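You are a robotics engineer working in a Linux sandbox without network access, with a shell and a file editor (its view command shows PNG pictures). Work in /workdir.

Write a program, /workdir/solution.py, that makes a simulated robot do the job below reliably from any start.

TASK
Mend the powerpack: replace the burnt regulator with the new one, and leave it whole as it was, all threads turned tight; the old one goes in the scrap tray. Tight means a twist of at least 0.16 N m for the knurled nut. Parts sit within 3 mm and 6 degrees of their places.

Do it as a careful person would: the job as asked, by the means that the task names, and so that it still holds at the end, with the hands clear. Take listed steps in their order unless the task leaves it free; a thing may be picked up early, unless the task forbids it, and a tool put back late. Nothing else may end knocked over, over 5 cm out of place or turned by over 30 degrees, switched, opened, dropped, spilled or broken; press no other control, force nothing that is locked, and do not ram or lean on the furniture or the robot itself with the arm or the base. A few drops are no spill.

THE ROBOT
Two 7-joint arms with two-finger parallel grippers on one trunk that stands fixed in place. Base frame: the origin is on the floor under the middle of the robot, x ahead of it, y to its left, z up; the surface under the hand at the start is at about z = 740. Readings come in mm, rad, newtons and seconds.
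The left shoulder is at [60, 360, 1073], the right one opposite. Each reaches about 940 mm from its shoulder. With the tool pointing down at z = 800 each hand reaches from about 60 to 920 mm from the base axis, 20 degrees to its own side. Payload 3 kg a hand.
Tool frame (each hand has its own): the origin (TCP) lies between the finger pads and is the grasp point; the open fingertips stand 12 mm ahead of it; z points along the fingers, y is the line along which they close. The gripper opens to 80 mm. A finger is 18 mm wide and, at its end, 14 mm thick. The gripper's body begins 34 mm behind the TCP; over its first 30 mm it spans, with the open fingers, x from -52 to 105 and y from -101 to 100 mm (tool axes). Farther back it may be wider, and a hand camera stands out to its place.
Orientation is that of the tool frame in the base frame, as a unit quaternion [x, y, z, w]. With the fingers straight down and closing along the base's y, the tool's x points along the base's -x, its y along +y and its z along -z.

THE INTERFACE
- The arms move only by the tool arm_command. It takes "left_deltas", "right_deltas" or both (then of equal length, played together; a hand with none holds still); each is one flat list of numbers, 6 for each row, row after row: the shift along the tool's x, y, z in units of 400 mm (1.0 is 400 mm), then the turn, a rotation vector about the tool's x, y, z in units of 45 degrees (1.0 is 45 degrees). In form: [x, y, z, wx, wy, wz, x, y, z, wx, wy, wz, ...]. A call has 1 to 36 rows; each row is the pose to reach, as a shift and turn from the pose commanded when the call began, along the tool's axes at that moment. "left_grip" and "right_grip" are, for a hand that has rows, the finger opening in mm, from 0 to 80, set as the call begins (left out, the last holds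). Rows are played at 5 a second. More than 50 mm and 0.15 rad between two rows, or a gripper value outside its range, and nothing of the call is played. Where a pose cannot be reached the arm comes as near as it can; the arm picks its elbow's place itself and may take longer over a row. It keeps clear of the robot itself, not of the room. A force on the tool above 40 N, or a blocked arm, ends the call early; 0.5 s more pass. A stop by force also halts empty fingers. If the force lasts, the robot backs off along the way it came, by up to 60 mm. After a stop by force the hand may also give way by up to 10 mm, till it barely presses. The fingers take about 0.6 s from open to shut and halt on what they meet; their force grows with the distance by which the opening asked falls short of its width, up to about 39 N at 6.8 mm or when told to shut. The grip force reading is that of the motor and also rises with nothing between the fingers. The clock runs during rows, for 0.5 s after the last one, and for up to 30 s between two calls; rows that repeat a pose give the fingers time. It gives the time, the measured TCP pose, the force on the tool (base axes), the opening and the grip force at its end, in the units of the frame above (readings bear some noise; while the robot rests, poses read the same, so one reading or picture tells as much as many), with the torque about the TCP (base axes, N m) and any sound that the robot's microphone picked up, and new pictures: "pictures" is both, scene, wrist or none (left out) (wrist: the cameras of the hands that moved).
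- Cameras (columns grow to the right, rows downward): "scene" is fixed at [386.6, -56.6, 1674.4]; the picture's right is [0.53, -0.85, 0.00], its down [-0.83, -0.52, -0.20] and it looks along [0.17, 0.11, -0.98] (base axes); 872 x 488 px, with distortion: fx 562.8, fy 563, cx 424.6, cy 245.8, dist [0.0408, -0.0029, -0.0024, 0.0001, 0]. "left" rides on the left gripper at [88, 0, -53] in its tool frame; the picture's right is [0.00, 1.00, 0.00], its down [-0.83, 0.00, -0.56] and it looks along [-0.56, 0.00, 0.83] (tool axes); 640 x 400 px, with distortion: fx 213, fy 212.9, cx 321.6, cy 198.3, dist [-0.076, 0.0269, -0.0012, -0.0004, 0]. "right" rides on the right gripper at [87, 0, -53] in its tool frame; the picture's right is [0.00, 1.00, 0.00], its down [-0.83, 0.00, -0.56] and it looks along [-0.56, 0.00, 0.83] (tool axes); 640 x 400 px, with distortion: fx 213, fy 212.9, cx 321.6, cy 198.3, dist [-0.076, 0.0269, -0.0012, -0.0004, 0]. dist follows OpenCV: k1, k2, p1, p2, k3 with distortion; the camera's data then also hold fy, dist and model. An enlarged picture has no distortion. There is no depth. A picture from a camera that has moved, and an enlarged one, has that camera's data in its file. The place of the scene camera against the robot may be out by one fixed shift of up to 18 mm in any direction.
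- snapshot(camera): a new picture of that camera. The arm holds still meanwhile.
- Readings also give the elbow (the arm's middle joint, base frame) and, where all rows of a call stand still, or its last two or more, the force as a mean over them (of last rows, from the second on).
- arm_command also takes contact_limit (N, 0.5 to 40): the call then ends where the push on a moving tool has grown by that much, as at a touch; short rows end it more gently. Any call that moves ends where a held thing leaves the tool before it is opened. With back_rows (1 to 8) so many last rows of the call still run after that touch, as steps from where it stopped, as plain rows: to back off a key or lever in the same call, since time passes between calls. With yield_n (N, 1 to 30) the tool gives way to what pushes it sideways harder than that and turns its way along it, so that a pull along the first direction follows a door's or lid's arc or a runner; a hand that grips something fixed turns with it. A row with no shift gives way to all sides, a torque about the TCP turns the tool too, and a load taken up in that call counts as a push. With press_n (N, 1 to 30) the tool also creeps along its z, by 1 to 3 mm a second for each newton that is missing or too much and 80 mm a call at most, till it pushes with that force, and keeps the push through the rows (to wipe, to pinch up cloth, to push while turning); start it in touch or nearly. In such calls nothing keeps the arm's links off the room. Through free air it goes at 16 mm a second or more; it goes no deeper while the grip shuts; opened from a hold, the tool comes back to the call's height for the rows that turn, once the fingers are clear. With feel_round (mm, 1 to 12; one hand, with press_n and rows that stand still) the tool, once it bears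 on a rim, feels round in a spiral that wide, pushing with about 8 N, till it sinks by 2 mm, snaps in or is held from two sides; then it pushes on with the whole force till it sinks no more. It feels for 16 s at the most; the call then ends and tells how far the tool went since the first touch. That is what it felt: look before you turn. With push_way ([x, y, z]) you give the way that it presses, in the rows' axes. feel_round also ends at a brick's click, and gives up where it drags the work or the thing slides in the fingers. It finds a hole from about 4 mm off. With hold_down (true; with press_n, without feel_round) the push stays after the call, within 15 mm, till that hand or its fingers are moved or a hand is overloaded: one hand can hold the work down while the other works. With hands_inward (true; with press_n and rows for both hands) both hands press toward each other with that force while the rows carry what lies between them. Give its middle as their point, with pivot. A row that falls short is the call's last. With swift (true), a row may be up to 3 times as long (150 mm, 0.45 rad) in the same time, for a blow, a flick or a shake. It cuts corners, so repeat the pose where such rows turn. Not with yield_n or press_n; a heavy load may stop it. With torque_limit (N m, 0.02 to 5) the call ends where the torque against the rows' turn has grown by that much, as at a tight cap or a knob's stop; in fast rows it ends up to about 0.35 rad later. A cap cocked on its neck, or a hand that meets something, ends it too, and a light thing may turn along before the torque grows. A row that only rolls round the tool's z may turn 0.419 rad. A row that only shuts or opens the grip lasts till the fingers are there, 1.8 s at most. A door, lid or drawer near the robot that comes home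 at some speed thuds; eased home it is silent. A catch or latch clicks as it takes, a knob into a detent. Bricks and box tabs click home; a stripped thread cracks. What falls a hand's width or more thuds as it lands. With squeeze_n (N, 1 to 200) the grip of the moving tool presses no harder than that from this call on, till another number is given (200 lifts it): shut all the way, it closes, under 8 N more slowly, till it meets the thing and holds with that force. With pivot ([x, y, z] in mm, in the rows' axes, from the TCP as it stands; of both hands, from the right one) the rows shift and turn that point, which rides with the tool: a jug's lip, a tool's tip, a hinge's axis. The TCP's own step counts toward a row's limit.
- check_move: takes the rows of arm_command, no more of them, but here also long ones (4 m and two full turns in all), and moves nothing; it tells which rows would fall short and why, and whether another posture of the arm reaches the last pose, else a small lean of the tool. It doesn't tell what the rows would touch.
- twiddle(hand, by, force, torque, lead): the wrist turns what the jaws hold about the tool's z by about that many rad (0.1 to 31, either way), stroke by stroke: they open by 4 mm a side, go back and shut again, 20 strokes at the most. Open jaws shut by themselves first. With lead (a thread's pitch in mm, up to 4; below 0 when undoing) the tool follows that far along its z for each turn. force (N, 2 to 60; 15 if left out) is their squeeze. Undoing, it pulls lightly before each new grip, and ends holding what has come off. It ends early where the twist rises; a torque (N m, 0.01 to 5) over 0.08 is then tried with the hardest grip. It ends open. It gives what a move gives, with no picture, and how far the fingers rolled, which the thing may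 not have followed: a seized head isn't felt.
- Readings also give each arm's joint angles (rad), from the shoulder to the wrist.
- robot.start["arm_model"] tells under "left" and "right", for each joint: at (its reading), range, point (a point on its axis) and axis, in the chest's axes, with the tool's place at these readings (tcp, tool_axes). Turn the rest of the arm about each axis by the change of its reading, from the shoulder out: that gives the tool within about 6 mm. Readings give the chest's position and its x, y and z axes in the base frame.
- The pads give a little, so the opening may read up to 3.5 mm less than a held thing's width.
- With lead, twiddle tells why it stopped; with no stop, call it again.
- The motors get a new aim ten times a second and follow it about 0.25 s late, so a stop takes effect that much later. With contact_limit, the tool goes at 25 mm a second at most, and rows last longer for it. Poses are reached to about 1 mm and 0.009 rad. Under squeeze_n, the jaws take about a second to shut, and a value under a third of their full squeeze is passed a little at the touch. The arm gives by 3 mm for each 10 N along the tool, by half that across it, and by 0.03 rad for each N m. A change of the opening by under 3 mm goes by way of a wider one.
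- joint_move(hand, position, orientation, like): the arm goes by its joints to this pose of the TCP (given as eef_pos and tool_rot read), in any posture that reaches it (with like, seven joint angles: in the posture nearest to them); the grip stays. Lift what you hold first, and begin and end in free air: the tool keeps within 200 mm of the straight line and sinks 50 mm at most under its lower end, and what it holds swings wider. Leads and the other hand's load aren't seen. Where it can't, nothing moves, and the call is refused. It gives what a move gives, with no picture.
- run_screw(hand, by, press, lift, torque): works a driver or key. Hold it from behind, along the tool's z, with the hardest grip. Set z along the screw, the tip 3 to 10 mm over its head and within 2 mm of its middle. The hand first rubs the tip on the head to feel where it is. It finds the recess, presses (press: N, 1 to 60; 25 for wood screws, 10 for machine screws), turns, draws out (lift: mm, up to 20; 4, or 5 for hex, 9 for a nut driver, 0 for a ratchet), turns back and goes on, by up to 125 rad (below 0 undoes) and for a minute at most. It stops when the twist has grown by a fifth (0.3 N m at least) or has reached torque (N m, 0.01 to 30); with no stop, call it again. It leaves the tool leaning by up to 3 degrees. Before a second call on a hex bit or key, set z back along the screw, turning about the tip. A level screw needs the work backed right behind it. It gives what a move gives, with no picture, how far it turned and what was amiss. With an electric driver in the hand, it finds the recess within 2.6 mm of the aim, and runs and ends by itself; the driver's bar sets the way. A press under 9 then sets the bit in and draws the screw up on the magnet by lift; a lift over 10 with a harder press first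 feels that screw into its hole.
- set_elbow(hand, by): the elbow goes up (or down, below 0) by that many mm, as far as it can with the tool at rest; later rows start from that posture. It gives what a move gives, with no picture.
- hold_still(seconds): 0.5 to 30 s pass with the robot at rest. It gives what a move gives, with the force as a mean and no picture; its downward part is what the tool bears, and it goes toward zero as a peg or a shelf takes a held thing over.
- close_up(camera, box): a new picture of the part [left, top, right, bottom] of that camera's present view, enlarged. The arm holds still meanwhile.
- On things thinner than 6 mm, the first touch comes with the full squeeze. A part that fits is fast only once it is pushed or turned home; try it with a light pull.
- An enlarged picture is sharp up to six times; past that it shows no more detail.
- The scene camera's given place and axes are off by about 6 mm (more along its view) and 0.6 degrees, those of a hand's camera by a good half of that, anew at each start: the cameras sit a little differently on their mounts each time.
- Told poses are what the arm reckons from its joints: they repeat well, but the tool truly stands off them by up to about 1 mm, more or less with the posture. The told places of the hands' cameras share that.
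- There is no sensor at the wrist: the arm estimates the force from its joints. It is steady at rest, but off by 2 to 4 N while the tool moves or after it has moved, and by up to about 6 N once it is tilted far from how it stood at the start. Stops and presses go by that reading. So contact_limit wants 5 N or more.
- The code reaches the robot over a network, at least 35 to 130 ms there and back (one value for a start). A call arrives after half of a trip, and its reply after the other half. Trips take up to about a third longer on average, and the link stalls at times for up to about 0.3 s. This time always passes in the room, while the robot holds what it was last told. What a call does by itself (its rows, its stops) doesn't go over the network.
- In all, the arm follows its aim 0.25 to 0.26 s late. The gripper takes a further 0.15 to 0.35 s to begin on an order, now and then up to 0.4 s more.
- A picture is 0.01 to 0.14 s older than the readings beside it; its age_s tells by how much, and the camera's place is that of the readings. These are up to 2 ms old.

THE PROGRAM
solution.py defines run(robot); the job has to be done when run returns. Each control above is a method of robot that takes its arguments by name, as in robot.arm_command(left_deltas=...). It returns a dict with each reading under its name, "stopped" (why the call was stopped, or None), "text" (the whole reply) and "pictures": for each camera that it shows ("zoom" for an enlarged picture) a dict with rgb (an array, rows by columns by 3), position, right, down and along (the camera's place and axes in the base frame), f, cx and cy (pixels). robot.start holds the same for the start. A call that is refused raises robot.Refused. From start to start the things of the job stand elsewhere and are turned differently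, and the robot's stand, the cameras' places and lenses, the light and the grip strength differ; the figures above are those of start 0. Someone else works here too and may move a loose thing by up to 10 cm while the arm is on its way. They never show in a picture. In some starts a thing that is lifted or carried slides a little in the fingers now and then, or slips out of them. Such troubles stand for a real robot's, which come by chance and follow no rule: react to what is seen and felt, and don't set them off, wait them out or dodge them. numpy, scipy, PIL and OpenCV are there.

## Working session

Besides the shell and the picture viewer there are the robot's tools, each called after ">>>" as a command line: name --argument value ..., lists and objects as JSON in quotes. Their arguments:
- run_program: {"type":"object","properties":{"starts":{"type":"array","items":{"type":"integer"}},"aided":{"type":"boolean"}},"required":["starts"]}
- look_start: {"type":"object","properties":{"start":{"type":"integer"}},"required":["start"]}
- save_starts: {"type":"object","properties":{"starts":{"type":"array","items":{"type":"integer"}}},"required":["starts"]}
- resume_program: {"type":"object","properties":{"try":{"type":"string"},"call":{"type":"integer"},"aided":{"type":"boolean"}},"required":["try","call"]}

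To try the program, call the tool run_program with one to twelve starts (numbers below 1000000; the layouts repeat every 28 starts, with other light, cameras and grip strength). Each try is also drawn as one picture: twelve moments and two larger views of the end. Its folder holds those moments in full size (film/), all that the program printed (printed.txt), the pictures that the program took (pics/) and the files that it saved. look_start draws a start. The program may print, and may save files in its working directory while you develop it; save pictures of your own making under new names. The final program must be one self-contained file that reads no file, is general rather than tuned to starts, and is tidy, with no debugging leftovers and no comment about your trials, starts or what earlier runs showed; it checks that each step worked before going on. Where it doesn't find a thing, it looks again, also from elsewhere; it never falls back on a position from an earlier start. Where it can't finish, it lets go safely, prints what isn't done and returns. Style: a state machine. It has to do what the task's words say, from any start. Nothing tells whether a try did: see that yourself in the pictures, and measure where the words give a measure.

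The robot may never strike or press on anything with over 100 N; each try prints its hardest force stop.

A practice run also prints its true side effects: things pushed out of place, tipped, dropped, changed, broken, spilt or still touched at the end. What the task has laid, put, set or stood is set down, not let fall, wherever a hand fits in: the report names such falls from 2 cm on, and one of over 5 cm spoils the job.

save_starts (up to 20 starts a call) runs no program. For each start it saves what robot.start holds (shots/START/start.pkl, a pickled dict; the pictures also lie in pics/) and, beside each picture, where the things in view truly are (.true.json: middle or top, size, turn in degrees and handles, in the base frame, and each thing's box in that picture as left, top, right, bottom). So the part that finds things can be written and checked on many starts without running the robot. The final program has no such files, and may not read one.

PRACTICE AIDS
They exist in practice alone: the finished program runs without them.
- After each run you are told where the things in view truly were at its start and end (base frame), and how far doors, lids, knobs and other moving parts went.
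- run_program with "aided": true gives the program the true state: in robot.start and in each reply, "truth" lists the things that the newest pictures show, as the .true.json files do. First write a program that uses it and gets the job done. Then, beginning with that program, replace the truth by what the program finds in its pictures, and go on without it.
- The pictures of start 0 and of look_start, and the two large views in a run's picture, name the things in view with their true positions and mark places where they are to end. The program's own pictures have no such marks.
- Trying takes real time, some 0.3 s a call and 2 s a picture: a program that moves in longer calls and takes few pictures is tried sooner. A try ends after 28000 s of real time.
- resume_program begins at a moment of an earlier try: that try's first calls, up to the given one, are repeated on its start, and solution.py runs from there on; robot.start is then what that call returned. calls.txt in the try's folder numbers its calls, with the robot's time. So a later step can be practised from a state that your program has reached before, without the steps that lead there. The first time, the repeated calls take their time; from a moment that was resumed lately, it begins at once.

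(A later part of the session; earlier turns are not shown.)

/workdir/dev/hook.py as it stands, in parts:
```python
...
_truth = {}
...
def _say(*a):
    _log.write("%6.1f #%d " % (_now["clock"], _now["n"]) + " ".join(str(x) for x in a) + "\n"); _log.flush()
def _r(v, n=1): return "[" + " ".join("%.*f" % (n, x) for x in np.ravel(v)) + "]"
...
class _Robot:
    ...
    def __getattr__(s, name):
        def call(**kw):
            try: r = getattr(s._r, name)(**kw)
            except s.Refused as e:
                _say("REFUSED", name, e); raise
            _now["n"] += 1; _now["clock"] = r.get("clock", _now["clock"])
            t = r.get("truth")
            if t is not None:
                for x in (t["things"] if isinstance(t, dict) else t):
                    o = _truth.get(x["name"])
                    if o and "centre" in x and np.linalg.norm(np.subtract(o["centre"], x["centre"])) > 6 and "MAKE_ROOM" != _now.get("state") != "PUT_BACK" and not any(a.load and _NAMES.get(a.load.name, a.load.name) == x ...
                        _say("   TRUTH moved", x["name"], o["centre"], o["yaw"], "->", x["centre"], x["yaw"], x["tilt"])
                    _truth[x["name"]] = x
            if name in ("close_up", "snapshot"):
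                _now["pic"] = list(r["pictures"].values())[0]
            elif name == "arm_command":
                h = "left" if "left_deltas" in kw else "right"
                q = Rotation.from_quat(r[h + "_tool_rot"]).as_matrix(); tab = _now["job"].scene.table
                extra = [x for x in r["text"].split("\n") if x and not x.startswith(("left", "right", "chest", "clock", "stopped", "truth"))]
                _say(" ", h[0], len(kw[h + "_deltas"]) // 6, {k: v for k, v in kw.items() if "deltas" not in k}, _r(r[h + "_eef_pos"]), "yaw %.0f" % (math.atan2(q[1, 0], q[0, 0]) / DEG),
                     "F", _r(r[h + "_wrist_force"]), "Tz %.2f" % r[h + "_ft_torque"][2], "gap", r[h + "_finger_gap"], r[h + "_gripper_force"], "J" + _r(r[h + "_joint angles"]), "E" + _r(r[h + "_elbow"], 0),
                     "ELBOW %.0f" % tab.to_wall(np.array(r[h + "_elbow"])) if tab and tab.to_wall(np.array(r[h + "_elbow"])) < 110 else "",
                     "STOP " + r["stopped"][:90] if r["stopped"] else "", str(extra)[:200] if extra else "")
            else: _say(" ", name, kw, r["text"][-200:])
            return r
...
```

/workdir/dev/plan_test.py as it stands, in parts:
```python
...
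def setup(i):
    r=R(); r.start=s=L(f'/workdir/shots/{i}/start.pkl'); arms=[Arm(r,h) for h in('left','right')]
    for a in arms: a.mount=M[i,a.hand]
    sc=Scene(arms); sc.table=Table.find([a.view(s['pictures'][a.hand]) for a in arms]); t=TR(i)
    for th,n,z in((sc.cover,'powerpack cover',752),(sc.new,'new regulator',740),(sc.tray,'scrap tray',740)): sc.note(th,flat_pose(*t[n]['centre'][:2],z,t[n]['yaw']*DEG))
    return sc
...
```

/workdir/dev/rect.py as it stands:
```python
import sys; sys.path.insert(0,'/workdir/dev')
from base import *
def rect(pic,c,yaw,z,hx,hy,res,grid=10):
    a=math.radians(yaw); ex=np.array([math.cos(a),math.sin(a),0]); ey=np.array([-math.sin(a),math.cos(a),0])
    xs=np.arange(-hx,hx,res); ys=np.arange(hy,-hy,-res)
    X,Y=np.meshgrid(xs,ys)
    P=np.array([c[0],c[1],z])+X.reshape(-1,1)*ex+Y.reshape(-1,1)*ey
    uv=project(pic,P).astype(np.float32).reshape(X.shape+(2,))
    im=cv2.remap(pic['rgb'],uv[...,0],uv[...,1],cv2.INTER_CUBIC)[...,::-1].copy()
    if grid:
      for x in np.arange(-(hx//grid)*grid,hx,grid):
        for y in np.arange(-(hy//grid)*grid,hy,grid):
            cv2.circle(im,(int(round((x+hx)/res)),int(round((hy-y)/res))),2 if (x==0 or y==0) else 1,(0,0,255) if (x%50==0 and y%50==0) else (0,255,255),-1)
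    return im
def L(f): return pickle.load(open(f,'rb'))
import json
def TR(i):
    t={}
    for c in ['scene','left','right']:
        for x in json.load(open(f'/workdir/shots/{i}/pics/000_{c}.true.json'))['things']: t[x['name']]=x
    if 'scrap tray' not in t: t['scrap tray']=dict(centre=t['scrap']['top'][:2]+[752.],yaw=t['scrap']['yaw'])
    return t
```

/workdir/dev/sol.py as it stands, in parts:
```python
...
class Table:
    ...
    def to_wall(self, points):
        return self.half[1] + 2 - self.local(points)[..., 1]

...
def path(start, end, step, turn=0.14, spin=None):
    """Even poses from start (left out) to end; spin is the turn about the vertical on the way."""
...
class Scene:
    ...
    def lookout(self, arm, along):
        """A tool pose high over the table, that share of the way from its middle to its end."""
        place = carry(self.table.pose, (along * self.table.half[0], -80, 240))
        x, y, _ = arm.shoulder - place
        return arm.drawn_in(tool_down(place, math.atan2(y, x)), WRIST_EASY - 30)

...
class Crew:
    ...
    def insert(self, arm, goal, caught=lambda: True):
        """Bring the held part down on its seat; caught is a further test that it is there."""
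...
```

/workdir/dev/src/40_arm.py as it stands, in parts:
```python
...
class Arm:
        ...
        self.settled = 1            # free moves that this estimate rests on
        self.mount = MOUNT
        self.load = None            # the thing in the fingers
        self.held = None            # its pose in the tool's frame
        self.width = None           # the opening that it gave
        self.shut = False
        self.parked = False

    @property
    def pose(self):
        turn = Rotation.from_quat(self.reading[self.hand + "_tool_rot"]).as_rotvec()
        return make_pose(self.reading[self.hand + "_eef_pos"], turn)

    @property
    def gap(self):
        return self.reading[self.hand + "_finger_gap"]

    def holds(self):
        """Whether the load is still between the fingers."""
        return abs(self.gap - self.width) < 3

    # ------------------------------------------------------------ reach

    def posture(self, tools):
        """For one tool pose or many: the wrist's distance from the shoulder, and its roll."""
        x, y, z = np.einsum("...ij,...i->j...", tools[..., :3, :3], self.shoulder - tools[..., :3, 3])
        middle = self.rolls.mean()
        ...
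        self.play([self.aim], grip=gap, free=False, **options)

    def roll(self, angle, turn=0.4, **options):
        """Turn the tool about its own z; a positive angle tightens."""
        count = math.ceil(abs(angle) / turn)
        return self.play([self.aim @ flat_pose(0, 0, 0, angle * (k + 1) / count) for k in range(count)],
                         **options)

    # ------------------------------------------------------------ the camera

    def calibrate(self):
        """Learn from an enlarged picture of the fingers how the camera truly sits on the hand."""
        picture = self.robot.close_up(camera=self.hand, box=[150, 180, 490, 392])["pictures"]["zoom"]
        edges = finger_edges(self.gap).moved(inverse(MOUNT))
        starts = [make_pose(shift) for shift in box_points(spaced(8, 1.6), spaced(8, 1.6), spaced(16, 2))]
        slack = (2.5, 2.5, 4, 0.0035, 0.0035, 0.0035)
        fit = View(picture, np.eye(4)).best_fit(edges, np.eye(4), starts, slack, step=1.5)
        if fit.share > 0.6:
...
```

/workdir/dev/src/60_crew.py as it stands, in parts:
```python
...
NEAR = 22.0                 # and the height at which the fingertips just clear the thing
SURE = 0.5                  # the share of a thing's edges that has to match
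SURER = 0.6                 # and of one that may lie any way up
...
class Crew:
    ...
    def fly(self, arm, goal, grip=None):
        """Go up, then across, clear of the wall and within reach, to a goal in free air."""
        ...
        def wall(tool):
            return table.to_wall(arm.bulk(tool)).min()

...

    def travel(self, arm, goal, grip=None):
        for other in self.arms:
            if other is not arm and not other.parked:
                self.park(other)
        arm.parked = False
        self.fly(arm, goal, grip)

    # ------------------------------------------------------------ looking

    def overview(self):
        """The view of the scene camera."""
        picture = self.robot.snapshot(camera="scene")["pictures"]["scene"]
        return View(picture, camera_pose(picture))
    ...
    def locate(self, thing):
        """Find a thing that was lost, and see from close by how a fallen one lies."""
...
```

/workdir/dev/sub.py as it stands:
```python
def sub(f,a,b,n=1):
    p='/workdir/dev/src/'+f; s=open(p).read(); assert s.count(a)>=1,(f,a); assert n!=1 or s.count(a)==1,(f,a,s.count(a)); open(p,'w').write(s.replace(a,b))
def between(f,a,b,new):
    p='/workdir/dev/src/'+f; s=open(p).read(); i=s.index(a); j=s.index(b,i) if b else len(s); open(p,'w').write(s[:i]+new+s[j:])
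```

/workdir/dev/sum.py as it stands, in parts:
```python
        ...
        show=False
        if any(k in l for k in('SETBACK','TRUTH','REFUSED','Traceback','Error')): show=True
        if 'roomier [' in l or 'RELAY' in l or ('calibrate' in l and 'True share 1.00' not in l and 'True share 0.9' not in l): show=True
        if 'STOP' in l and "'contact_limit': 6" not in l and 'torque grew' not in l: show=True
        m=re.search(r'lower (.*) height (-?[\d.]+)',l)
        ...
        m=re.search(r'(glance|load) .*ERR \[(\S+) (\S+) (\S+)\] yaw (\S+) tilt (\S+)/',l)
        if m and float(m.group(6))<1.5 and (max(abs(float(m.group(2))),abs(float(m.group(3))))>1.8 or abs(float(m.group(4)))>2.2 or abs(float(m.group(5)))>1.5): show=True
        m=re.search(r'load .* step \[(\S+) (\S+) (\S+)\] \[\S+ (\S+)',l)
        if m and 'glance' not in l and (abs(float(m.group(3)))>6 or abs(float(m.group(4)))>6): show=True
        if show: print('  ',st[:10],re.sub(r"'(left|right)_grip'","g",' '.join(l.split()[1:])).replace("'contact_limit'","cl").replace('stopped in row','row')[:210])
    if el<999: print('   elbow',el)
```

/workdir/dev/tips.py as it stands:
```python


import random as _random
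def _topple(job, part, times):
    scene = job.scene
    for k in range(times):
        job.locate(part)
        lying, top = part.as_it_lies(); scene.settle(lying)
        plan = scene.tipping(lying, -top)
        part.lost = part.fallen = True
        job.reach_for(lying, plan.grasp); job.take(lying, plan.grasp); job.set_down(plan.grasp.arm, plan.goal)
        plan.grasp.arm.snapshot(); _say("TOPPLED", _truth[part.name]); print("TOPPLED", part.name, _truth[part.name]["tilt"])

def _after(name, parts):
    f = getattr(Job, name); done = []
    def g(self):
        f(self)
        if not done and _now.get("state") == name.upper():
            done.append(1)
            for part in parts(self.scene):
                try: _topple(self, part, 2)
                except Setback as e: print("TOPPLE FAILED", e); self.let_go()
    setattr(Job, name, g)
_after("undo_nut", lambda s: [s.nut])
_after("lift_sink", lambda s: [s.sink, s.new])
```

View /workdir/runs/030_start121/film.png

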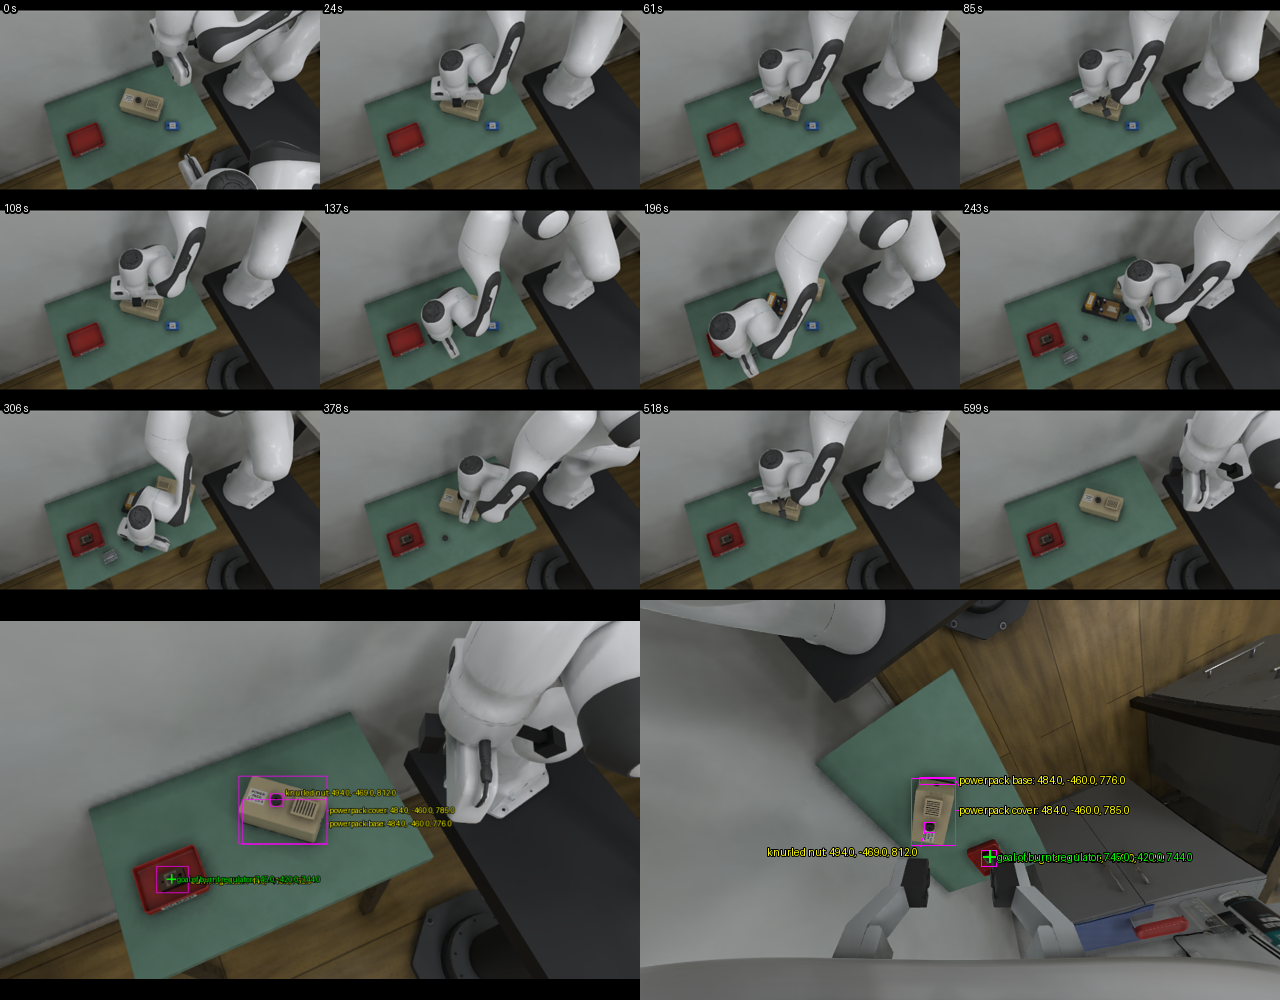

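```bash
cd /workdir; cat dev/kin_test.py | head -30; cat dev/plan_test.py | head -50
```

```text
import sys; sys.path.insert(0,'/workdir/dev')
from rect import *
import re,ast
for i in range(0,28,3):
    s=L(f'shots/{i}/start.pkl'); o=[]
    for h in ['left','right']:
        R=Rot.from_quat(s[h+'_tool_rot']).as_matrix(); pic=s['pictures'][h]
        o.append((np.round(R.T@(pic['position']-s[h+'_eef_pos']),1),np.round(R.T@pic['along'],3),pic['f'],pic['cx'],pic['cy'],pic['dist'][0]))
    print(i,o, s['chest position'])
s=L('shots/1/start.pkl')
def fk(m,q):
    R=np.eye(3);t=np.zeros(3);P=[];A=[]
    for p,a,d in zip(np.array(m['point']),np.array(m['axis']),np.array(q)-m['at']):
        a=a/np.linalg.norm(a)
        P.append(R@p+t);A.append(R@a)
        r=Rot.from_rotvec(a*d).as_matrix(); t=R@(p-r@p)+t; R=R@r
    return R@m['tcp']+t+[0,0,1073],R@np.array(m['tool_axes']).T,np.array(P)+[0,0,1073],np.array(A)
m=s['arm_model']['left']
rows=[]
for f in ['005','006','007','008']:
  for l in open(f'runs/{f}_start1/printed.txt'):
    g=re.search(r' p (\[.*?\]) q (\[.*?\]).* J (\[.*?\])',l)
    if g: rows.append([np.array(ast.literal_eval(x)) for x in g.groups()])
err=[fk(m,q)[0]-p for p,_,q in rows]; print(np.mean(err,0),np.std(err,0),np.abs(err).max(0))
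q=np.array(m['at'])
for k,(p,r,qq) in enumerate(rows):
    p0,R0,_,_=fk(m,q); R1=Rot.from_quat(r).as_matrix(); w=Rot.from_matrix(R1@R0.T).as_rotvec()
    for u in np.linspace(0,1,12)[1:]:
        for it in range(2):
            pc,Rc,P,A=fk(m,q); J=np.vstack([np.cross(A,pc-P).T/1000,A.T])
import sys; sys.path.insert(0,'/workdir/dev')
from rect import L,TR
from sol import *
import time
M=L('/workdir/dev/mounts.pkl')
class R: pass
def setup(i):
    r=R(); r.start=s=L(f'/workdir/shots/{i}/start.pkl'); arms=[Arm(r,h) for h in('left','right')]
    for a in arms: a.mount=M[i,a.hand]
    sc=Scene(arms); sc.table=Table.find([a.view(s['pictures'][a.hand]) for a in arms]); t=TR(i)
    for th,n,z in((sc.cover,'powerpack cover',752),(sc.new,'new regulator',740),(sc.tray,'scrap tray',740)): sc.note(th,flat_pose(*t[n]['centre'][:2],z,t[n]['yaw']*DEG))
    return sc
def use(sc,arm):
    for a in sc.arms: a.parked=a is not arm
def desc(sc,p,th):
    h=p.grasp.hold; a=p.grasp.arm; w=lambda T:sc.table.to_wall(a.hull(T@h,p.grasp.opening)).min()
    return '%s%s%d%s%s%s:%.0f%s%s'%('~' if p.relay else '',a.hand[0],round(yaw_of(h)/DEG),'s%d'%round(p.grasp.skew/DEG) if p.grasp.skew else '','p%d'%round(p.grasp.lean/DEG) if p.grasp.lean else '','t%d'%round(tilt_of(p.goal)/DEG) if tilt_of(p.goal)>.01 else '',p.cost,
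      '[w%.0f]'%min(w(th.pose),w(p.goal)) if min(w(th.pose),w(p.goal))<15 else '', '[b%.0f]'%min(a.bend(T@h)/DEG for T in(th.pose,p.goal)) if min(a.bend(T@h)/DEG for T in(th.pose,p.goal))<6 else '[r%.0f]'%max(a.posture(T@h)[0] for T in(th.pose,p.goal)) if max(a.posture(T@h)[0] for T in(th.pose,p.goal))>690 else '')
def draw(sc,i,extra):
    img=np.full((300,320,3),255,np.uint8); c=sc.table.pose[:2,3]
    f=lambda p:(np.c_[160-(np.array(p)[...,1].ravel()-c[1])/2.4,150-(np.array(p)[...,0].ravel()-c[0])/2.4]*16).astype(np.int32)
    box=lambda T,l,w:carry(T,np.array([[1,1,0],[1,-1,0],[-1,-1,0],[-1,1,0]])*[l/2,w/2,0])
    cv2.polylines(img,[f(box(sc.table.pose,*sc.table.half*2))],True,(0,160,0),1,cv2.LINE_AA,4)
    for th,T,col in extra:
        cv2.polylines(img,[f(box(T,*th.size[:2]))],True,col,1,cv2.LINE_AA,4); cv2.line(img,tuple(f(T[:3,3])[0]),tuple(f(carry(T,(th.size[0]/2,0,0)))[0]),col,1,cv2.LINE_AA,4)
    cv2.putText(img,str(i),(4,20),0,0.7,(0,0,0),2); return img
def rehearse(sc,i):
    o=str(i); t0=time.time(); ex=[(sc.tray,sc.tray.pose,(0,0,255)),(sc.new,sc.new.pose,(255,0,0))]
    home=sc.base.pose; sh=sc.roomier_place(home)
    if sh is not None:
        ex.append((sc.base,home,(200,200,200))); h0=sc.handiness()
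        g=sh@make_pose(sc.nut.seat); gr=sc.pack_grasp(sh); p=Plan(gr,g,gr.cost)
        o+=' shift %.0f %.0f(%s)'%(apart(sh,home),wrap(yaw_of(sh)-yaw_of(home))/DEG,desc(sc,p,sc.nut) if p.grasp else 'NONE'); sc.note(sc.cover,sh@make_pose(sc.cover.seat)); o+=' %.0f>%.0f'%(h0,sc.handiness())
    else: o+=' h%.0f'%sc.handiness()
    ex.append((sc.base,sc.base.pose,(0,0,0)))
    st=sc.strokes(); a=st.arm; use(sc,a); o+=' nut %s %.0f'%(a.hand[0],(st.last-st.first)/DEG); na=a
    sq=lambda g:is_upright(g)
    for th,spots,suits,seat,col in((sc.nut,sc.nut_spots,lambda g:g.arm is na and is_upright(g),False,(0,0,0)),(sc.cover,sc.table_spots,sq,False,(0,120,180)),(sc.sink,sc.table_spots,sq,False,(130,130,130)),(sc.old,sc.tray_spots,lambda g:True,False,(0,40,100)),
        (sc.new,sc.seat_spots,sq,True,(255,0,0)),(sc.sink,sc.seat_spots,sq,True,0),(sc.cover,sc.seat_spots,sq,True,0),(sc.nut,sc.seat_spots,lambda g:g.arm is na and is_upright(g),True,0)):
        o+=' | '+th.name.split()[0][:4]
        for _ in range(3):
            try: p=sc.plan(th,spots(th),suits)
            except Setback as e: o+=' FAIL'; return o,ex
            o+=' '+desc(sc,p,th); use(sc,p.grasp.arm); th.seated=seat and not p.relay; th.pose=levelled(p.goal,p.goal[2,3])
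            if not th.seated: ex.append((th,th.pose,col))
            if not p.relay: break
    return o+' %.0fs'%(time.time()-t0),ex
if __name__=='__main__':
    ims=[]
    for i in ([int(a) for a in sys.argv[1:]] or range(28)):
```

```bash
cd /workdir; cat > /tmp/w9.py <<'E'
import sys; sys.path.insert(0,'/workdir/dev')
from plan_test import *
import re
Rot=Rotation
def fk(m,q):
    R=np.eye(3);t=np.zeros(3);P=[];A=[]
    for p,a,d in zip(np.array(m['point']),np.array(m['axis']),np.array(q)-m['at']):
        a=a/np.linalg.norm(a)
        P.append(R@p+t);A.append(R@a)
        r=Rot.from_rotvec(a*d).as_matrix(); t=R@(p-r@p)+t; R=R@r
    return R@m['tcp']+t+[0,0,1073],np.array(P)+[0,0,1073],np.array(A)
S={}
def get(i):
    if i not in S: S[i]=setup(i)
    return S[i]
if __name__=='__main__':
  for d in sys.argv[1:]:
    i=int(d.split('start')[1])%28; sc=get(i); out={}
    for l in open(d+'/log.txt'):
        m=re.search(r'#(\d+)\s+([lr]) \d+ .*J\[(.*?)\] E\[(.*?)\]',l)
        if m:
            h={'l':'left','r':'right'}[m.group(2)]; q=[float(x) for x in m.group(3).split()]; E=np.array([float(x) for x in m.group(4).split()])
            tcp,P,A=fk(sc.arms[0].robot.start['arm_model'][h],q)
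            out[int(m.group(1))]=(sc.table.to_wall(E),sc.table.to_wall(P[4]),h[0],q)
    k=min(out,key=lambda k:out[k][0]); k2=min(out,key=lambda k:out[k][1])
    print(d[5:],'shoulder wall',[round(float(sc.table.to_wall(a.shoulder))) for a in sc.arms],'elbow min %.0f #%d %s'%(out[k][0],k,out[k][2]),'wrist min %.0f #%d'%(out[k2][1],k2), [(n,round(out[n][0]),round(out[n][1])) for n in(309,312,338) if n in out and i==9])
    if i==9: print(np.round(sc.table.pose,2),sc.table.half)
E
python3 /tmp/w9.py runs/030*
```

```text
030_start112 shoulder wall [861, 353] elbow min 224 #17 r wrist min 97 #15 []
030_start113 shoulder wall [811, 302] elbow min 434 #9 r wrist min 189 #285 []
030_start120 shoulder wall [810, 300] elbow min 450 #8 r wrist min 191 #14 []
030_start121 shoulder wall [1009, 289] elbow min 117 #338 r wrist min 126 #312 [(309, 118, 153), (312, 126, 126), (338, 117, 139)]
[[  -1.     -0.      0.    550.  ]
 [   0.     -1.     -0.   -442.71]
 [   0.     -0.      1.    740.  ]
 [   0.      0.      0.      1.  ]] [314. 204.]
030_start125 shoulder wall [858, 349] elbow min 168 #56 r wrist min 133 #27 []
030_start128 shoulder wall [910, 400] elbow min 226 #30 r wrist min 94 #12 []
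030_start130 shoulder wall [911, 403] elbow min 182 #225 r wrist min 105 #195 []
030_start132 shoulder wall [807, 299] elbow min 171 #56 r wrist min 101 #13 []
030_start134 shoulder wall [909, 401] elbow min 280 #185 r wrist min 145 #173 []
030_start135 shoulder wall [910, 400] elbow min 202 #189 r wrist min 111 #187 []
030_start138 shoulder wall [1008, 502] elbow min 328 #22 r wrist min 187 #247 []
030_start139 shoulder wall [914, 403] elbow min 238 #32 r wrist min 121 #243 []
```

```bash
cd /workdir; f(){ grep -E " [r] [0-9]+ |=====" runs/030_start$1/log.txt | sed -E "s/F \[.*gap \S+ \S+//; s/\{[^}]*\}//; s/STOP.*//; s/\['.*//" | awk '{$1="";print}' | cut -c1-110; }; f 121 | sed -n '1,16p'; f 121 | sed -n '17,190p' | awk 'NR%4==0'; echo; f 132 | sed -n '14,75p' | awk 'NR%3==0'
```

```text
 #0 ===== SURVEY turns 0.00 real 0
 #8 ===== MAKE_ROOM turns 0.00 real 12
 #8 ===== UNDO_NUT turns 0.00 real 12
 #10 r 11 [496.8 -468.0 889.2] yaw 92 J[-0.5 0.0 0.3 2.6 -0.0 0.5 1.3] E[152 -387 1385]
 #13 r 4 [494.2 -470.0 841.1] yaw 92 J[-0.5 0.2 0.2 2.6 -0.1 0.4 1.4] E[187 -408 1370]
 #15 r 6 [495.2 -470.3 819.8] yaw 92 J[-0.5 0.2 0.2 2.6 -0.1 0.3 1.4] E[205 -417 1360]
 #16 r 1 [493.9 -470.4 819.4] yaw 92 J[-0.5 0.2 0.2 2.6 -0.1 0.3 1.4] E[204 -417 1360]
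 #17 r 7 [494.2 -468.0 820.1] yaw -113 J[-1.0 0.3 0.7 2.5 -0.6 0.4 -1.0] E[187 -472 1352]
 #18 r 1 [494.2 -468.0 820.1] yaw -112 J[-1.0 0.3 0.7 2.5 -0.6 0.4 -1.0] E[187 -472 1352]
 #19 r 7 [495.3 -470.3 819.8] yaw 92 J[-0.5 0.2 0.2 2.6 -0.1 0.3 1.4] E[205 -417 1360]
 #20 r 1 [495.0 -470.5 819.4] yaw 92 J[-0.5 0.2 0.2 2.6 -0.1 0.3 1.4] E[205 -417 1360]
 #21 r 1 [494.0 -470.6 819.2] yaw 92 J[-0.5 0.2 0.2 2.6 -0.1 0.3 1.4] E[204 -417 1360]
 #22 r 7 [494.1 -467.8 819.7] yaw -113 J[-1.0 0.3 0.7 2.5 -0.6 0.4 -1.0] E[188 -471 1352]
 #23 r 1 [494.1 -467.8 819.8] yaw -112 J[-1.0 0.3 0.7 2.5 -0.6 0.4 -1.0] E[188 -471 1352]
 #24 r 7 [494.5 -470.6 819.2] yaw 92 J[-0.5 0.2 0.2 2.6 -0.2 0.3 1.4] E[205 -416 1360]
 #25 r 1 [494.9 -470.4 820.4] yaw 92 J[-0.5 0.2 0.2 2.6 -0.1 0.3 1.4] E[204 -416 1361]
 #29 r 7 [494.4 -470.7 820.7] yaw 91 J[-0.5 0.2 0.2 2.6 -0.1 0.3 1.4] E[204 -416 1361]
 #33 r 1 [494.2 -467.7 820.4] yaw -112 J[-1.0 0.3 0.7 2.5 -0.5 0.4 -1.0] E[188 -470 1353]
 #37 r 7 [494.2 -467.8 821.1] yaw -112 J[-1.0 0.3 0.7 2.5 -0.5 0.4 -1.1] E[189 -466 1354]
 #41 r 1 [493.8 -469.9 821.2] yaw 92 J[-0.5 0.2 0.2 2.6 -0.1 0.4 1.4] E[204 -414 1361]
 #45 r 1 [495.0 -470.3 821.1] yaw 92 J[-0.4 0.2 0.2 2.6 -0.1 0.4 1.4] E[205 -413 1361]
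 #49 r 7 [495.0 -469.9 822.0] yaw 92 J[-0.4 0.2 0.2 2.6 -0.1 0.3 1.4] E[204 -411 1362]
 #53 r 1 [494.3 -467.8 822.1] yaw -112 J[-0.9 0.3 0.6 2.5 -0.4 0.4 -1.1] E[191 -455 1357]
 #57 r 7 [494.5 -467.6 822.6] yaw -113 J[-0.9 0.3 0.6 2.5 -0.4 0.4 -1.1] E[191 -454 1357]
 #61 r 1 [494.2 -470.7 822.7] yaw 92 J[-0.4 0.2 0.1 2.6 -0.1 0.3 1.4] E[204 -408 1362]
 #65 r 1 [494.5 -470.7 822.9] yaw 92 J[-0.4 0.2 0.1 2.6 -0.1 0.4 1.3] E[204 -407 1362]
 #69 r 1 [494.2 -468.5 824.1] yaw -112 J[-0.9 0.3 0.6 2.6 -0.4 0.4 -1.1] E[191 -450 1358]
 #73 r 1 [494.0 -470.1 823.7] yaw 92 J[-0.3 0.2 0.1 2.6 -0.0 0.4 1.3] E[205 -402 1363]
 #77 r 1 [494.3 -468.2 824.1] yaw -112 J[-0.9 0.3 0.6 2.6 -0.4 0.4 -1.1] E[191 -448 1359]
 #81 r 7 [494.3 -468.3 824.9] yaw -112 J[-0.9 0.3 0.6 2.6 -0.4 0.4 -1.1] E[191 -447 1359]
 #85 r 7 [495.0 -470.3 824.2] yaw 92 J[-0.3 0.2 0.1 2.6 -0.0 0.3 1.3] E[205 -402 1363]
 #89 r 1 [494.9 -470.1 826.7] yaw -113 J[-0.9 0.3 0.6 2.5 -0.4 0.4 -1.1] E[190 -446 1360]
 #94 r 8 [599.7 -363.1 849.0] yaw -173 J[-0.4 0.4 0.4 2.3 -0.3 0.6 0.1] E[243 -409 1339]
 #100 r 3 [600.0 -363.2 776.1] yaw -173 J[-0.4 0.6 0.3 2.2 -0.4 0.4 0.2] E[286 -420 1301]
 #105 r 4 [449.1 -430.0 842.2] yaw 139 J[-0.5 0.1 0.3 2.7 -0.1 0.3 0.6] E[158 -386 1383]
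 #110 r 4 [448.4 -429.2 901.7] yaw 139 J[-0.5 -0.1 0.3 2.7 0.1 0.5 0.5] E[101 -351 1397]
 #117 r 8 [395.7 -538.0 807.5] yaw -41 J[-0.3 0.2 -0.1 2.8 0.1 0.2 -3.0] E[180 -412 1372]
 #121 ===== LIFT_SINK turns 6.00 real 294
 #128 r 6 [450.3 -430.5 797.9] yaw 139 J[-0.3 0.2 0.1 2.7 -0.1 0.2 0.6] E[205 -395 1364]
 #133 r 9 [681.5 -315.6 855.4] yaw -176 J[-0.2 0.5 0.3 1.9 -0.2 0.7 0.1] E[290 -382 1304]
 #139 r 3 [681.5 -315.7 782.8] yaw -176 J[-0.2 0.7 0.2 1.9 -0.3 0.6 0.2] E[322 -383 1267]
 #145 r 4 [450.1 -430.8 801.7] yaw 139 J[-0.3 0.2 0.1 2.7 -0.1 0.2 0.6] E[201 -393 1366]
 #150 r 3 [450.2 -430.6 852.8] yaw 139 J[-0.3 0.0 0.1 2.7 -0.0 0.4 0.5] E[149 -377 1387]
 #158 r 8 [744.7 -419.7 763.2] yaw -179 J[-0.2 0.9 0.2 1.6 -0.2 0.7 0.0] E[349 -416 1215]
 #163 ===== FIT_NEW turns 6.00 real 374
 #169 r 5 [402.7 -331.3 781.0] yaw 156 J[-0.7 0.3 0.6 2.8 -0.9 0.2 1.2] E[208 -427 1356]
 #174 r 5 [402.0 -331.3 852.8] yaw 156 J[-0.9 -0.2 1.2 2.9 0.5 0.4 0.2] E[104 -291 1389]
 #181 r 4 [390.6 -358.3 792.3] yaw -117 J[-0.9 0.4 0.9 2.6 -1.0 0.9 -0.1] E[218 -441 1347]
 #186 r 5 [390.6 -358.8 864.1] yaw -117 J[-1.0 -0.1 1.2 2.7 -0.4 0.8 -0.6] E[124 -316 1390]
 #205 r 6 [554.0 -360.8 980.2] yaw 180 J[-1.1 -0.1 1.1 2.4 0.1 0.8 -0.1] E[131 -335 1391]
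 #215 r 5 [401.7 -340.9 779.8] yaw -119 J[-0.6 0.3 0.5 2.8 -0.9 0.2 -0.4] E[208 -420 1358]
 #220 r 5 [401.8 -340.6 853.2] yaw -119 J[-0.9 -0.2 1.0 2.9 0.4 0.4 -1.3] E[105 -303 1391]
 #227 r 1 [535.8 -314.7 758.7] yaw 136 J[-0.5 0.5 0.5 2.4 -0.7 0.4 1.4] E[278 -435 1304]
 #233 r 11 [537.5 -315.0 846.9] yaw -134 J[-0.9 0.4 0.9 2.4 -0.7 0.6 -0.3] E[216 -455 1344]
 #239 r 2 [536.3 -314.9 764.6] yaw -134 J[-0.7 0.6 0.6 2.4 -0.9 0.4 -0.1] E[272 -469 1297]
 #247 r 22 [450.3 -430.1 779.4] yaw 139 J[-0.8 0.3 0.5 2.7 -0.7 0.2 1.1] E[209 -459 1346]
 #252 ===== FIT_SINK turns 6.00 real 555
 #259 r 6 [680.1 -314.3 760.5] yaw -176 J[-0.5 0.9 0.6 1.9 -0.8 0.7 0.5] E[328 -466 1226]
 #264 r 9 [450.0 -430.6 867.5] yaw 139 J[-1.1 -0.0 1.0 2.7 0.1 0.4 0.5] E[136 -362 1391]

 #29 r 6 [645.4 -5.2 819.7] yaw 137 J[0.6 0.7 -0.1 1.7 0.1 0.8 1.2] E[286 -204 1250]
 #32 r 1 [644.1 -2.8 820.3] yaw -67 J[0.2 0.8 0.4 1.6 -0.4 0.8 -1.2] E[326 -272 1241]
 #35 r 1 [646.3 -5.9 819.9] yaw 137 J[0.6 0.7 -0.1 1.6 0.1 0.8 1.2] E[286 -204 1250]
 #38 r 7 [645.7 -4.9 819.6] yaw 137 J[0.6 0.7 -0.1 1.6 0.1 0.8 1.2] E[286 -204 1250]
 #41 r 7 [643.5 -3.2 820.0] yaw -67 J[0.2 0.8 0.4 1.6 -0.4 0.8 -1.2] E[326 -272 1242]
 #44 r 1 [645.5 -5.6 819.8] yaw 137 J[0.6 0.7 -0.1 1.6 0.1 0.8 1.2] E[286 -204 1250]
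 #47 r 1 [643.7 -3.6 819.2] yaw -68 J[0.2 0.8 0.4 1.6 -0.4 0.8 -1.2] E[326 -272 1241]
 #50 r 1 [645.4 -5.9 820.3] yaw 137 J[0.6 0.7 -0.1 1.7 0.1 0.8 1.2] E[285 -204 1251]
 #53 r 7 [646.2 -6.0 820.7] yaw 137 J[0.6 0.7 -0.1 1.6 0.1 0.8 1.2] E[286 -204 1250]
 #56 r 7 [643.9 -3.3 821.7] yaw -67 J[0.2 0.8 0.4 1.6 -0.4 0.8 -1.2] E[326 -274 1242]
 #59 r 1 [645.9 -5.1 821.3] yaw 137 J[0.6 0.7 -0.1 1.6 0.1 0.8 1.2] E[286 -205 1250]
 #62 r 1 [644.1 -3.4 821.7] yaw -67 J[0.2 0.8 0.4 1.6 -0.4 0.8 -1.2] E[326 -274 1242]
 #65 r 1 [645.7 -5.8 821.8] yaw 137 J[0.6 0.7 -0.1 1.6 0.1 0.8 1.2] E[286 -206 1251]
 #68 r 7 [645.5 -5.5 822.6] yaw 137 J[0.6 0.7 -0.1 1.7 0.1 0.8 1.2] E[286 -206 1252]
 #71 r 7 [644.1 -3.3 823.0] yaw -67 J[0.2 0.8 0.4 1.6 -0.4 0.8 -1.2] E[325 -274 1243]
 #74 r 1 [645.7 -5.6 822.6] yaw 137 J[0.6 0.7 -0.1 1.7 0.1 0.8 1.2] E[286 -206 1252]
 #77 r 1 [644.0 -3.0 823.0] yaw -67 J[0.2 0.8 0.4 1.6 -0.4 0.8 -1.2] E[325 -274 1243]
 #80 r 1 [645.5 -5.5 823.2] yaw 137 J[0.6 0.7 -0.1 1.6 0.1 0.8 1.2] E[286 -206 1252]
 #83 r 1 [644.1 -3.5 823.8] yaw -67 J[0.2 0.8 0.4 1.6 -0.4 0.8 -1.2] E[325 -274 1243]
 #86 r 1 [645.9 -5.6 823.5] yaw 137 J[0.6 0.7 -0.1 1.6 0.1 0.8 1.2] E[286 -205 1252]
```

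```bash
cd /workdir; cat > solution.py <<'E'
import numpy as np
def show(tag, r, t0):
    print(tag, "dt %.1f" % (r["clock"] - t0), np.round(r["right_joint angles"], 2), np.round(r["right_elbow"]), r["right_eef_pos"], r["stopped"], [x for x in r["text"].split("\n") if x and not x.startswith(("left", "right", "chest", "clock", "stopped", "truth"))])
    return r
def run(robot):
    r = show("start", robot.start, 0)
    for by in (200, 200, 20):
        try: r = show("elbow %d" % by, robot.set_elbow(hand="right", by=by), r["clock"])
        except robot.Refused as e: print("REFUSED", e)
    try: r = show("joint", robot.joint_move(hand="right", position=r["right_eef_pos"], orientation=r["right_tool_rot"], like=[0.1, -0.3, 0.1, 2.5, 0.05, 1.0, 0.2]), r["clock"])
    except robot.Refused as e: print("REFUSED", e)
E
```

```text
(no output)
```

>>> resume_program --try "runs/030_start121" --call 296 --aided true

```text
start 121: the program ran to its end; ended at 388 s after 4 calls; force stops 0; side effects: none; picture: runs/031_start121/film.png
truly, at the start (base frame, mm): powerpack base middle [483.0, -459.0, 776.0], turned 139.0 degrees; new regulator middle [402.0, -331.0, 748.0], turned -24.0 degrees; powerpack cover middle [483.0, -459.0, 785.0], turned 139.0 degrees; knurled nut middle [494.0, -469.0, 812.0], turned 139.0 degrees; scrap top [745.0, -420.0, 744.0], turned 180.0 degrees
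truly, at the end (base frame, mm): powerpack base middle [484.0, -460.0, 776.0], turned 139.0 degrees; new regulator middle [450.0, -429.0, 769.0], turned 139.0 degrees; powerpack cover middle [485.0, -460.0, 785.0], turned 139.0 degrees; knurled nut middle [599.0, -363.0, 747.0], turned 93.0 degrees; burnt regulator middle [744.0, -419.0, 752.0], turned 180.0 degrees; scrap top [745.0, -420.0, 744.0], turned 180.0 degrees; scrap tray middle [745.0, -420.0, 752.0], turned 180.0 degrees
start dt 381.2 [-2.18  0.23  1.92  2.73 -0.45  0.53  0.87] [  98. -442. 1387.] [449.8, -430.1, 889.0] None []
elbow 200 dt 1.1 [-2.35  0.17  2.11  2.74 -0.3   0.51  0.77] [ 103. -417. 1392.] [449.8, -429.6, 889.3] None []
elbow 200 dt 0.9 [-2.35  0.17  2.11  2.74 -0.3   0.51  0.77] [ 103. -417. 1392.] [449.8, -429.8, 889.3] None []
elbow 20 dt 0.8 [-2.35  0.17  2.11  2.74 -0.3   0.51  0.77] [ 103. -417. 1392.] [449.8, -429.8, 889.3] None []
joint dt 4.2 [-0.3  -0.09  0.12  2.74  0.02  0.49  0.54] [ 113. -365. 1395.] [449.8, -430.1, 889.4] None []
```

```bash
cd /workdir/dev; cat > /tmp/e4.py <<'E'
import sys; sys.path.insert(0,'/workdir/dev')
from sub import *
sub('40_arm.py','''    def holds(self):''','''    @property
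    def elbow(self):
        return self.reading[self.hand + "_elbow"]

    @property
    def twisted(self):
        """Whether many moves have wound up the upper arm or the forearm about its own axis."""
        joints = self.reading[self.hand + "_joint angles"]
        return abs(joints[2]) > 0.9 or abs(joints[4]) > 1.8

    def holds(self):''')
sub('40_arm.py','''    # ------------------------------------------------------------ the camera
''','''    def untwist(self):
        """Take a posture like the first one again; the tool swings about meanwhile."""
        self.reading = self.robot.joint_move(hand=self.hand, position=self.reading[self.hand + "_eef_pos"],
                                             orientation=self.reading[self.hand + "_tool_rot"],
                                             like=self.robot.start[self.hand + "_joint angles"])
        self.aim, self.settled = self.pose, 1

    def raise_elbow(self):
        self.reading = self.robot.set_elbow(hand=self.hand, by=100)
        self.aim, self.settled = self.pose, 1

    # ------------------------------------------------------------ the camera
''')
sub('60_crew.py','''    def travel(self, arm, goal, grip=None):
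''','''    def travel(self, arm, goal, grip=None):
        """Fly to a goal with the other arm out of the way, and keep the elbow off the wall."""
''')
sub('60_crew.py','''        arm.parked = False
        self.fly(arm, goal, grip)
''','''        arm.parked = False
        if arm.twisted:
            self.fly(arm, self.scene.lookout(arm, 0))
            arm.untwist()
        self.fly(arm, goal, grip)
        if self.scene.table.to_wall(arm.elbow) < ELBOW_ROOM:
            arm.raise_elbow()
''')
sub('60_crew.py','''SURE = 0.5 ''','''ELBOW_ROOM = 200.0          # what the elbow is to keep off the wall
SURE = 0.5 ''')
E
python3 /tmp/e4.py; cd /workdir
python3 - <<'E'
p='/workdir/dev/hook.py'; s=open(p).read()
s=s.replace('''else: _say(" ", name, kw, r["text"][-200:])''','''else: _say(" ", name.upper(), kw["hand"], _r(r[kw["hand"] + "_eef_pos"]), "J" + _r(r[kw["hand"] + "_joint angles"]), "E" + _r(r[kw["hand"] + "_elbow"], 0), r["stopped"] or "", [x for x in r["text"].split("\\n") if x and not x.startswith(("left", "right", "chest", "clock", "stopped", "truth"))])''')
s=s.replace('''< 110 else ""''','''< 165 else ""''')
open(p,'w').write(s)
p='/workdir/dev/sum.py'; s=open(p).read()
s=s.replace("""'Traceback','Error')""","""'Traceback','Error','leant','JOINT_MOVE','crack')""")
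s=s.replace("""if 'STOP' in l and "'contact_limit': 6" not in l and 'torque grew' not in l: show=True""","""if 'STOP' in l and "'contact_limit': 6" not in l and "'contact_limit': 9" not in l and not(" 12 {'contact_limit': 10" in l) and 'torque grew' not in l: show=True""")
s=s.replace("""        if show: print(""","""        if show and ('SURVEY' in st or 'scrap tray' in l) and 'glance' in l and 'NONE' not in l: show=False
        if show: print(""")
s=s.replace("max(abs(float(m.group(2))),abs(float(m.group(3))))>1.8","max(abs(float(m.group(2))),abs(float(m.group(3))))>2.6")
s=s.replace("    if el<999: print('   elbow',el)","    print('   elbow',el,'set_elbow',sum('SET_ELBOW' in l for l in L))")
open(p,'w').write(s)
E
sed -n 1,200p dev/tips.py >/dev/null; python3 - <<'E'
p='/workdir/dev/tips.py'; s=open(p).read()
s=s.replace('''print("TOPPLED", part.name, _truth[part.name]["tilt"])
''','''print("TOPPLED", part.name, _truth[part.name]["tilt"])
    job.locate(part)
''')
open(p,'w').write(s)
E
python3 dev/build.py hook tips; python3 -c "import ast;ast.parse(open('solution.py').read())"
```

```text
(no output)
```

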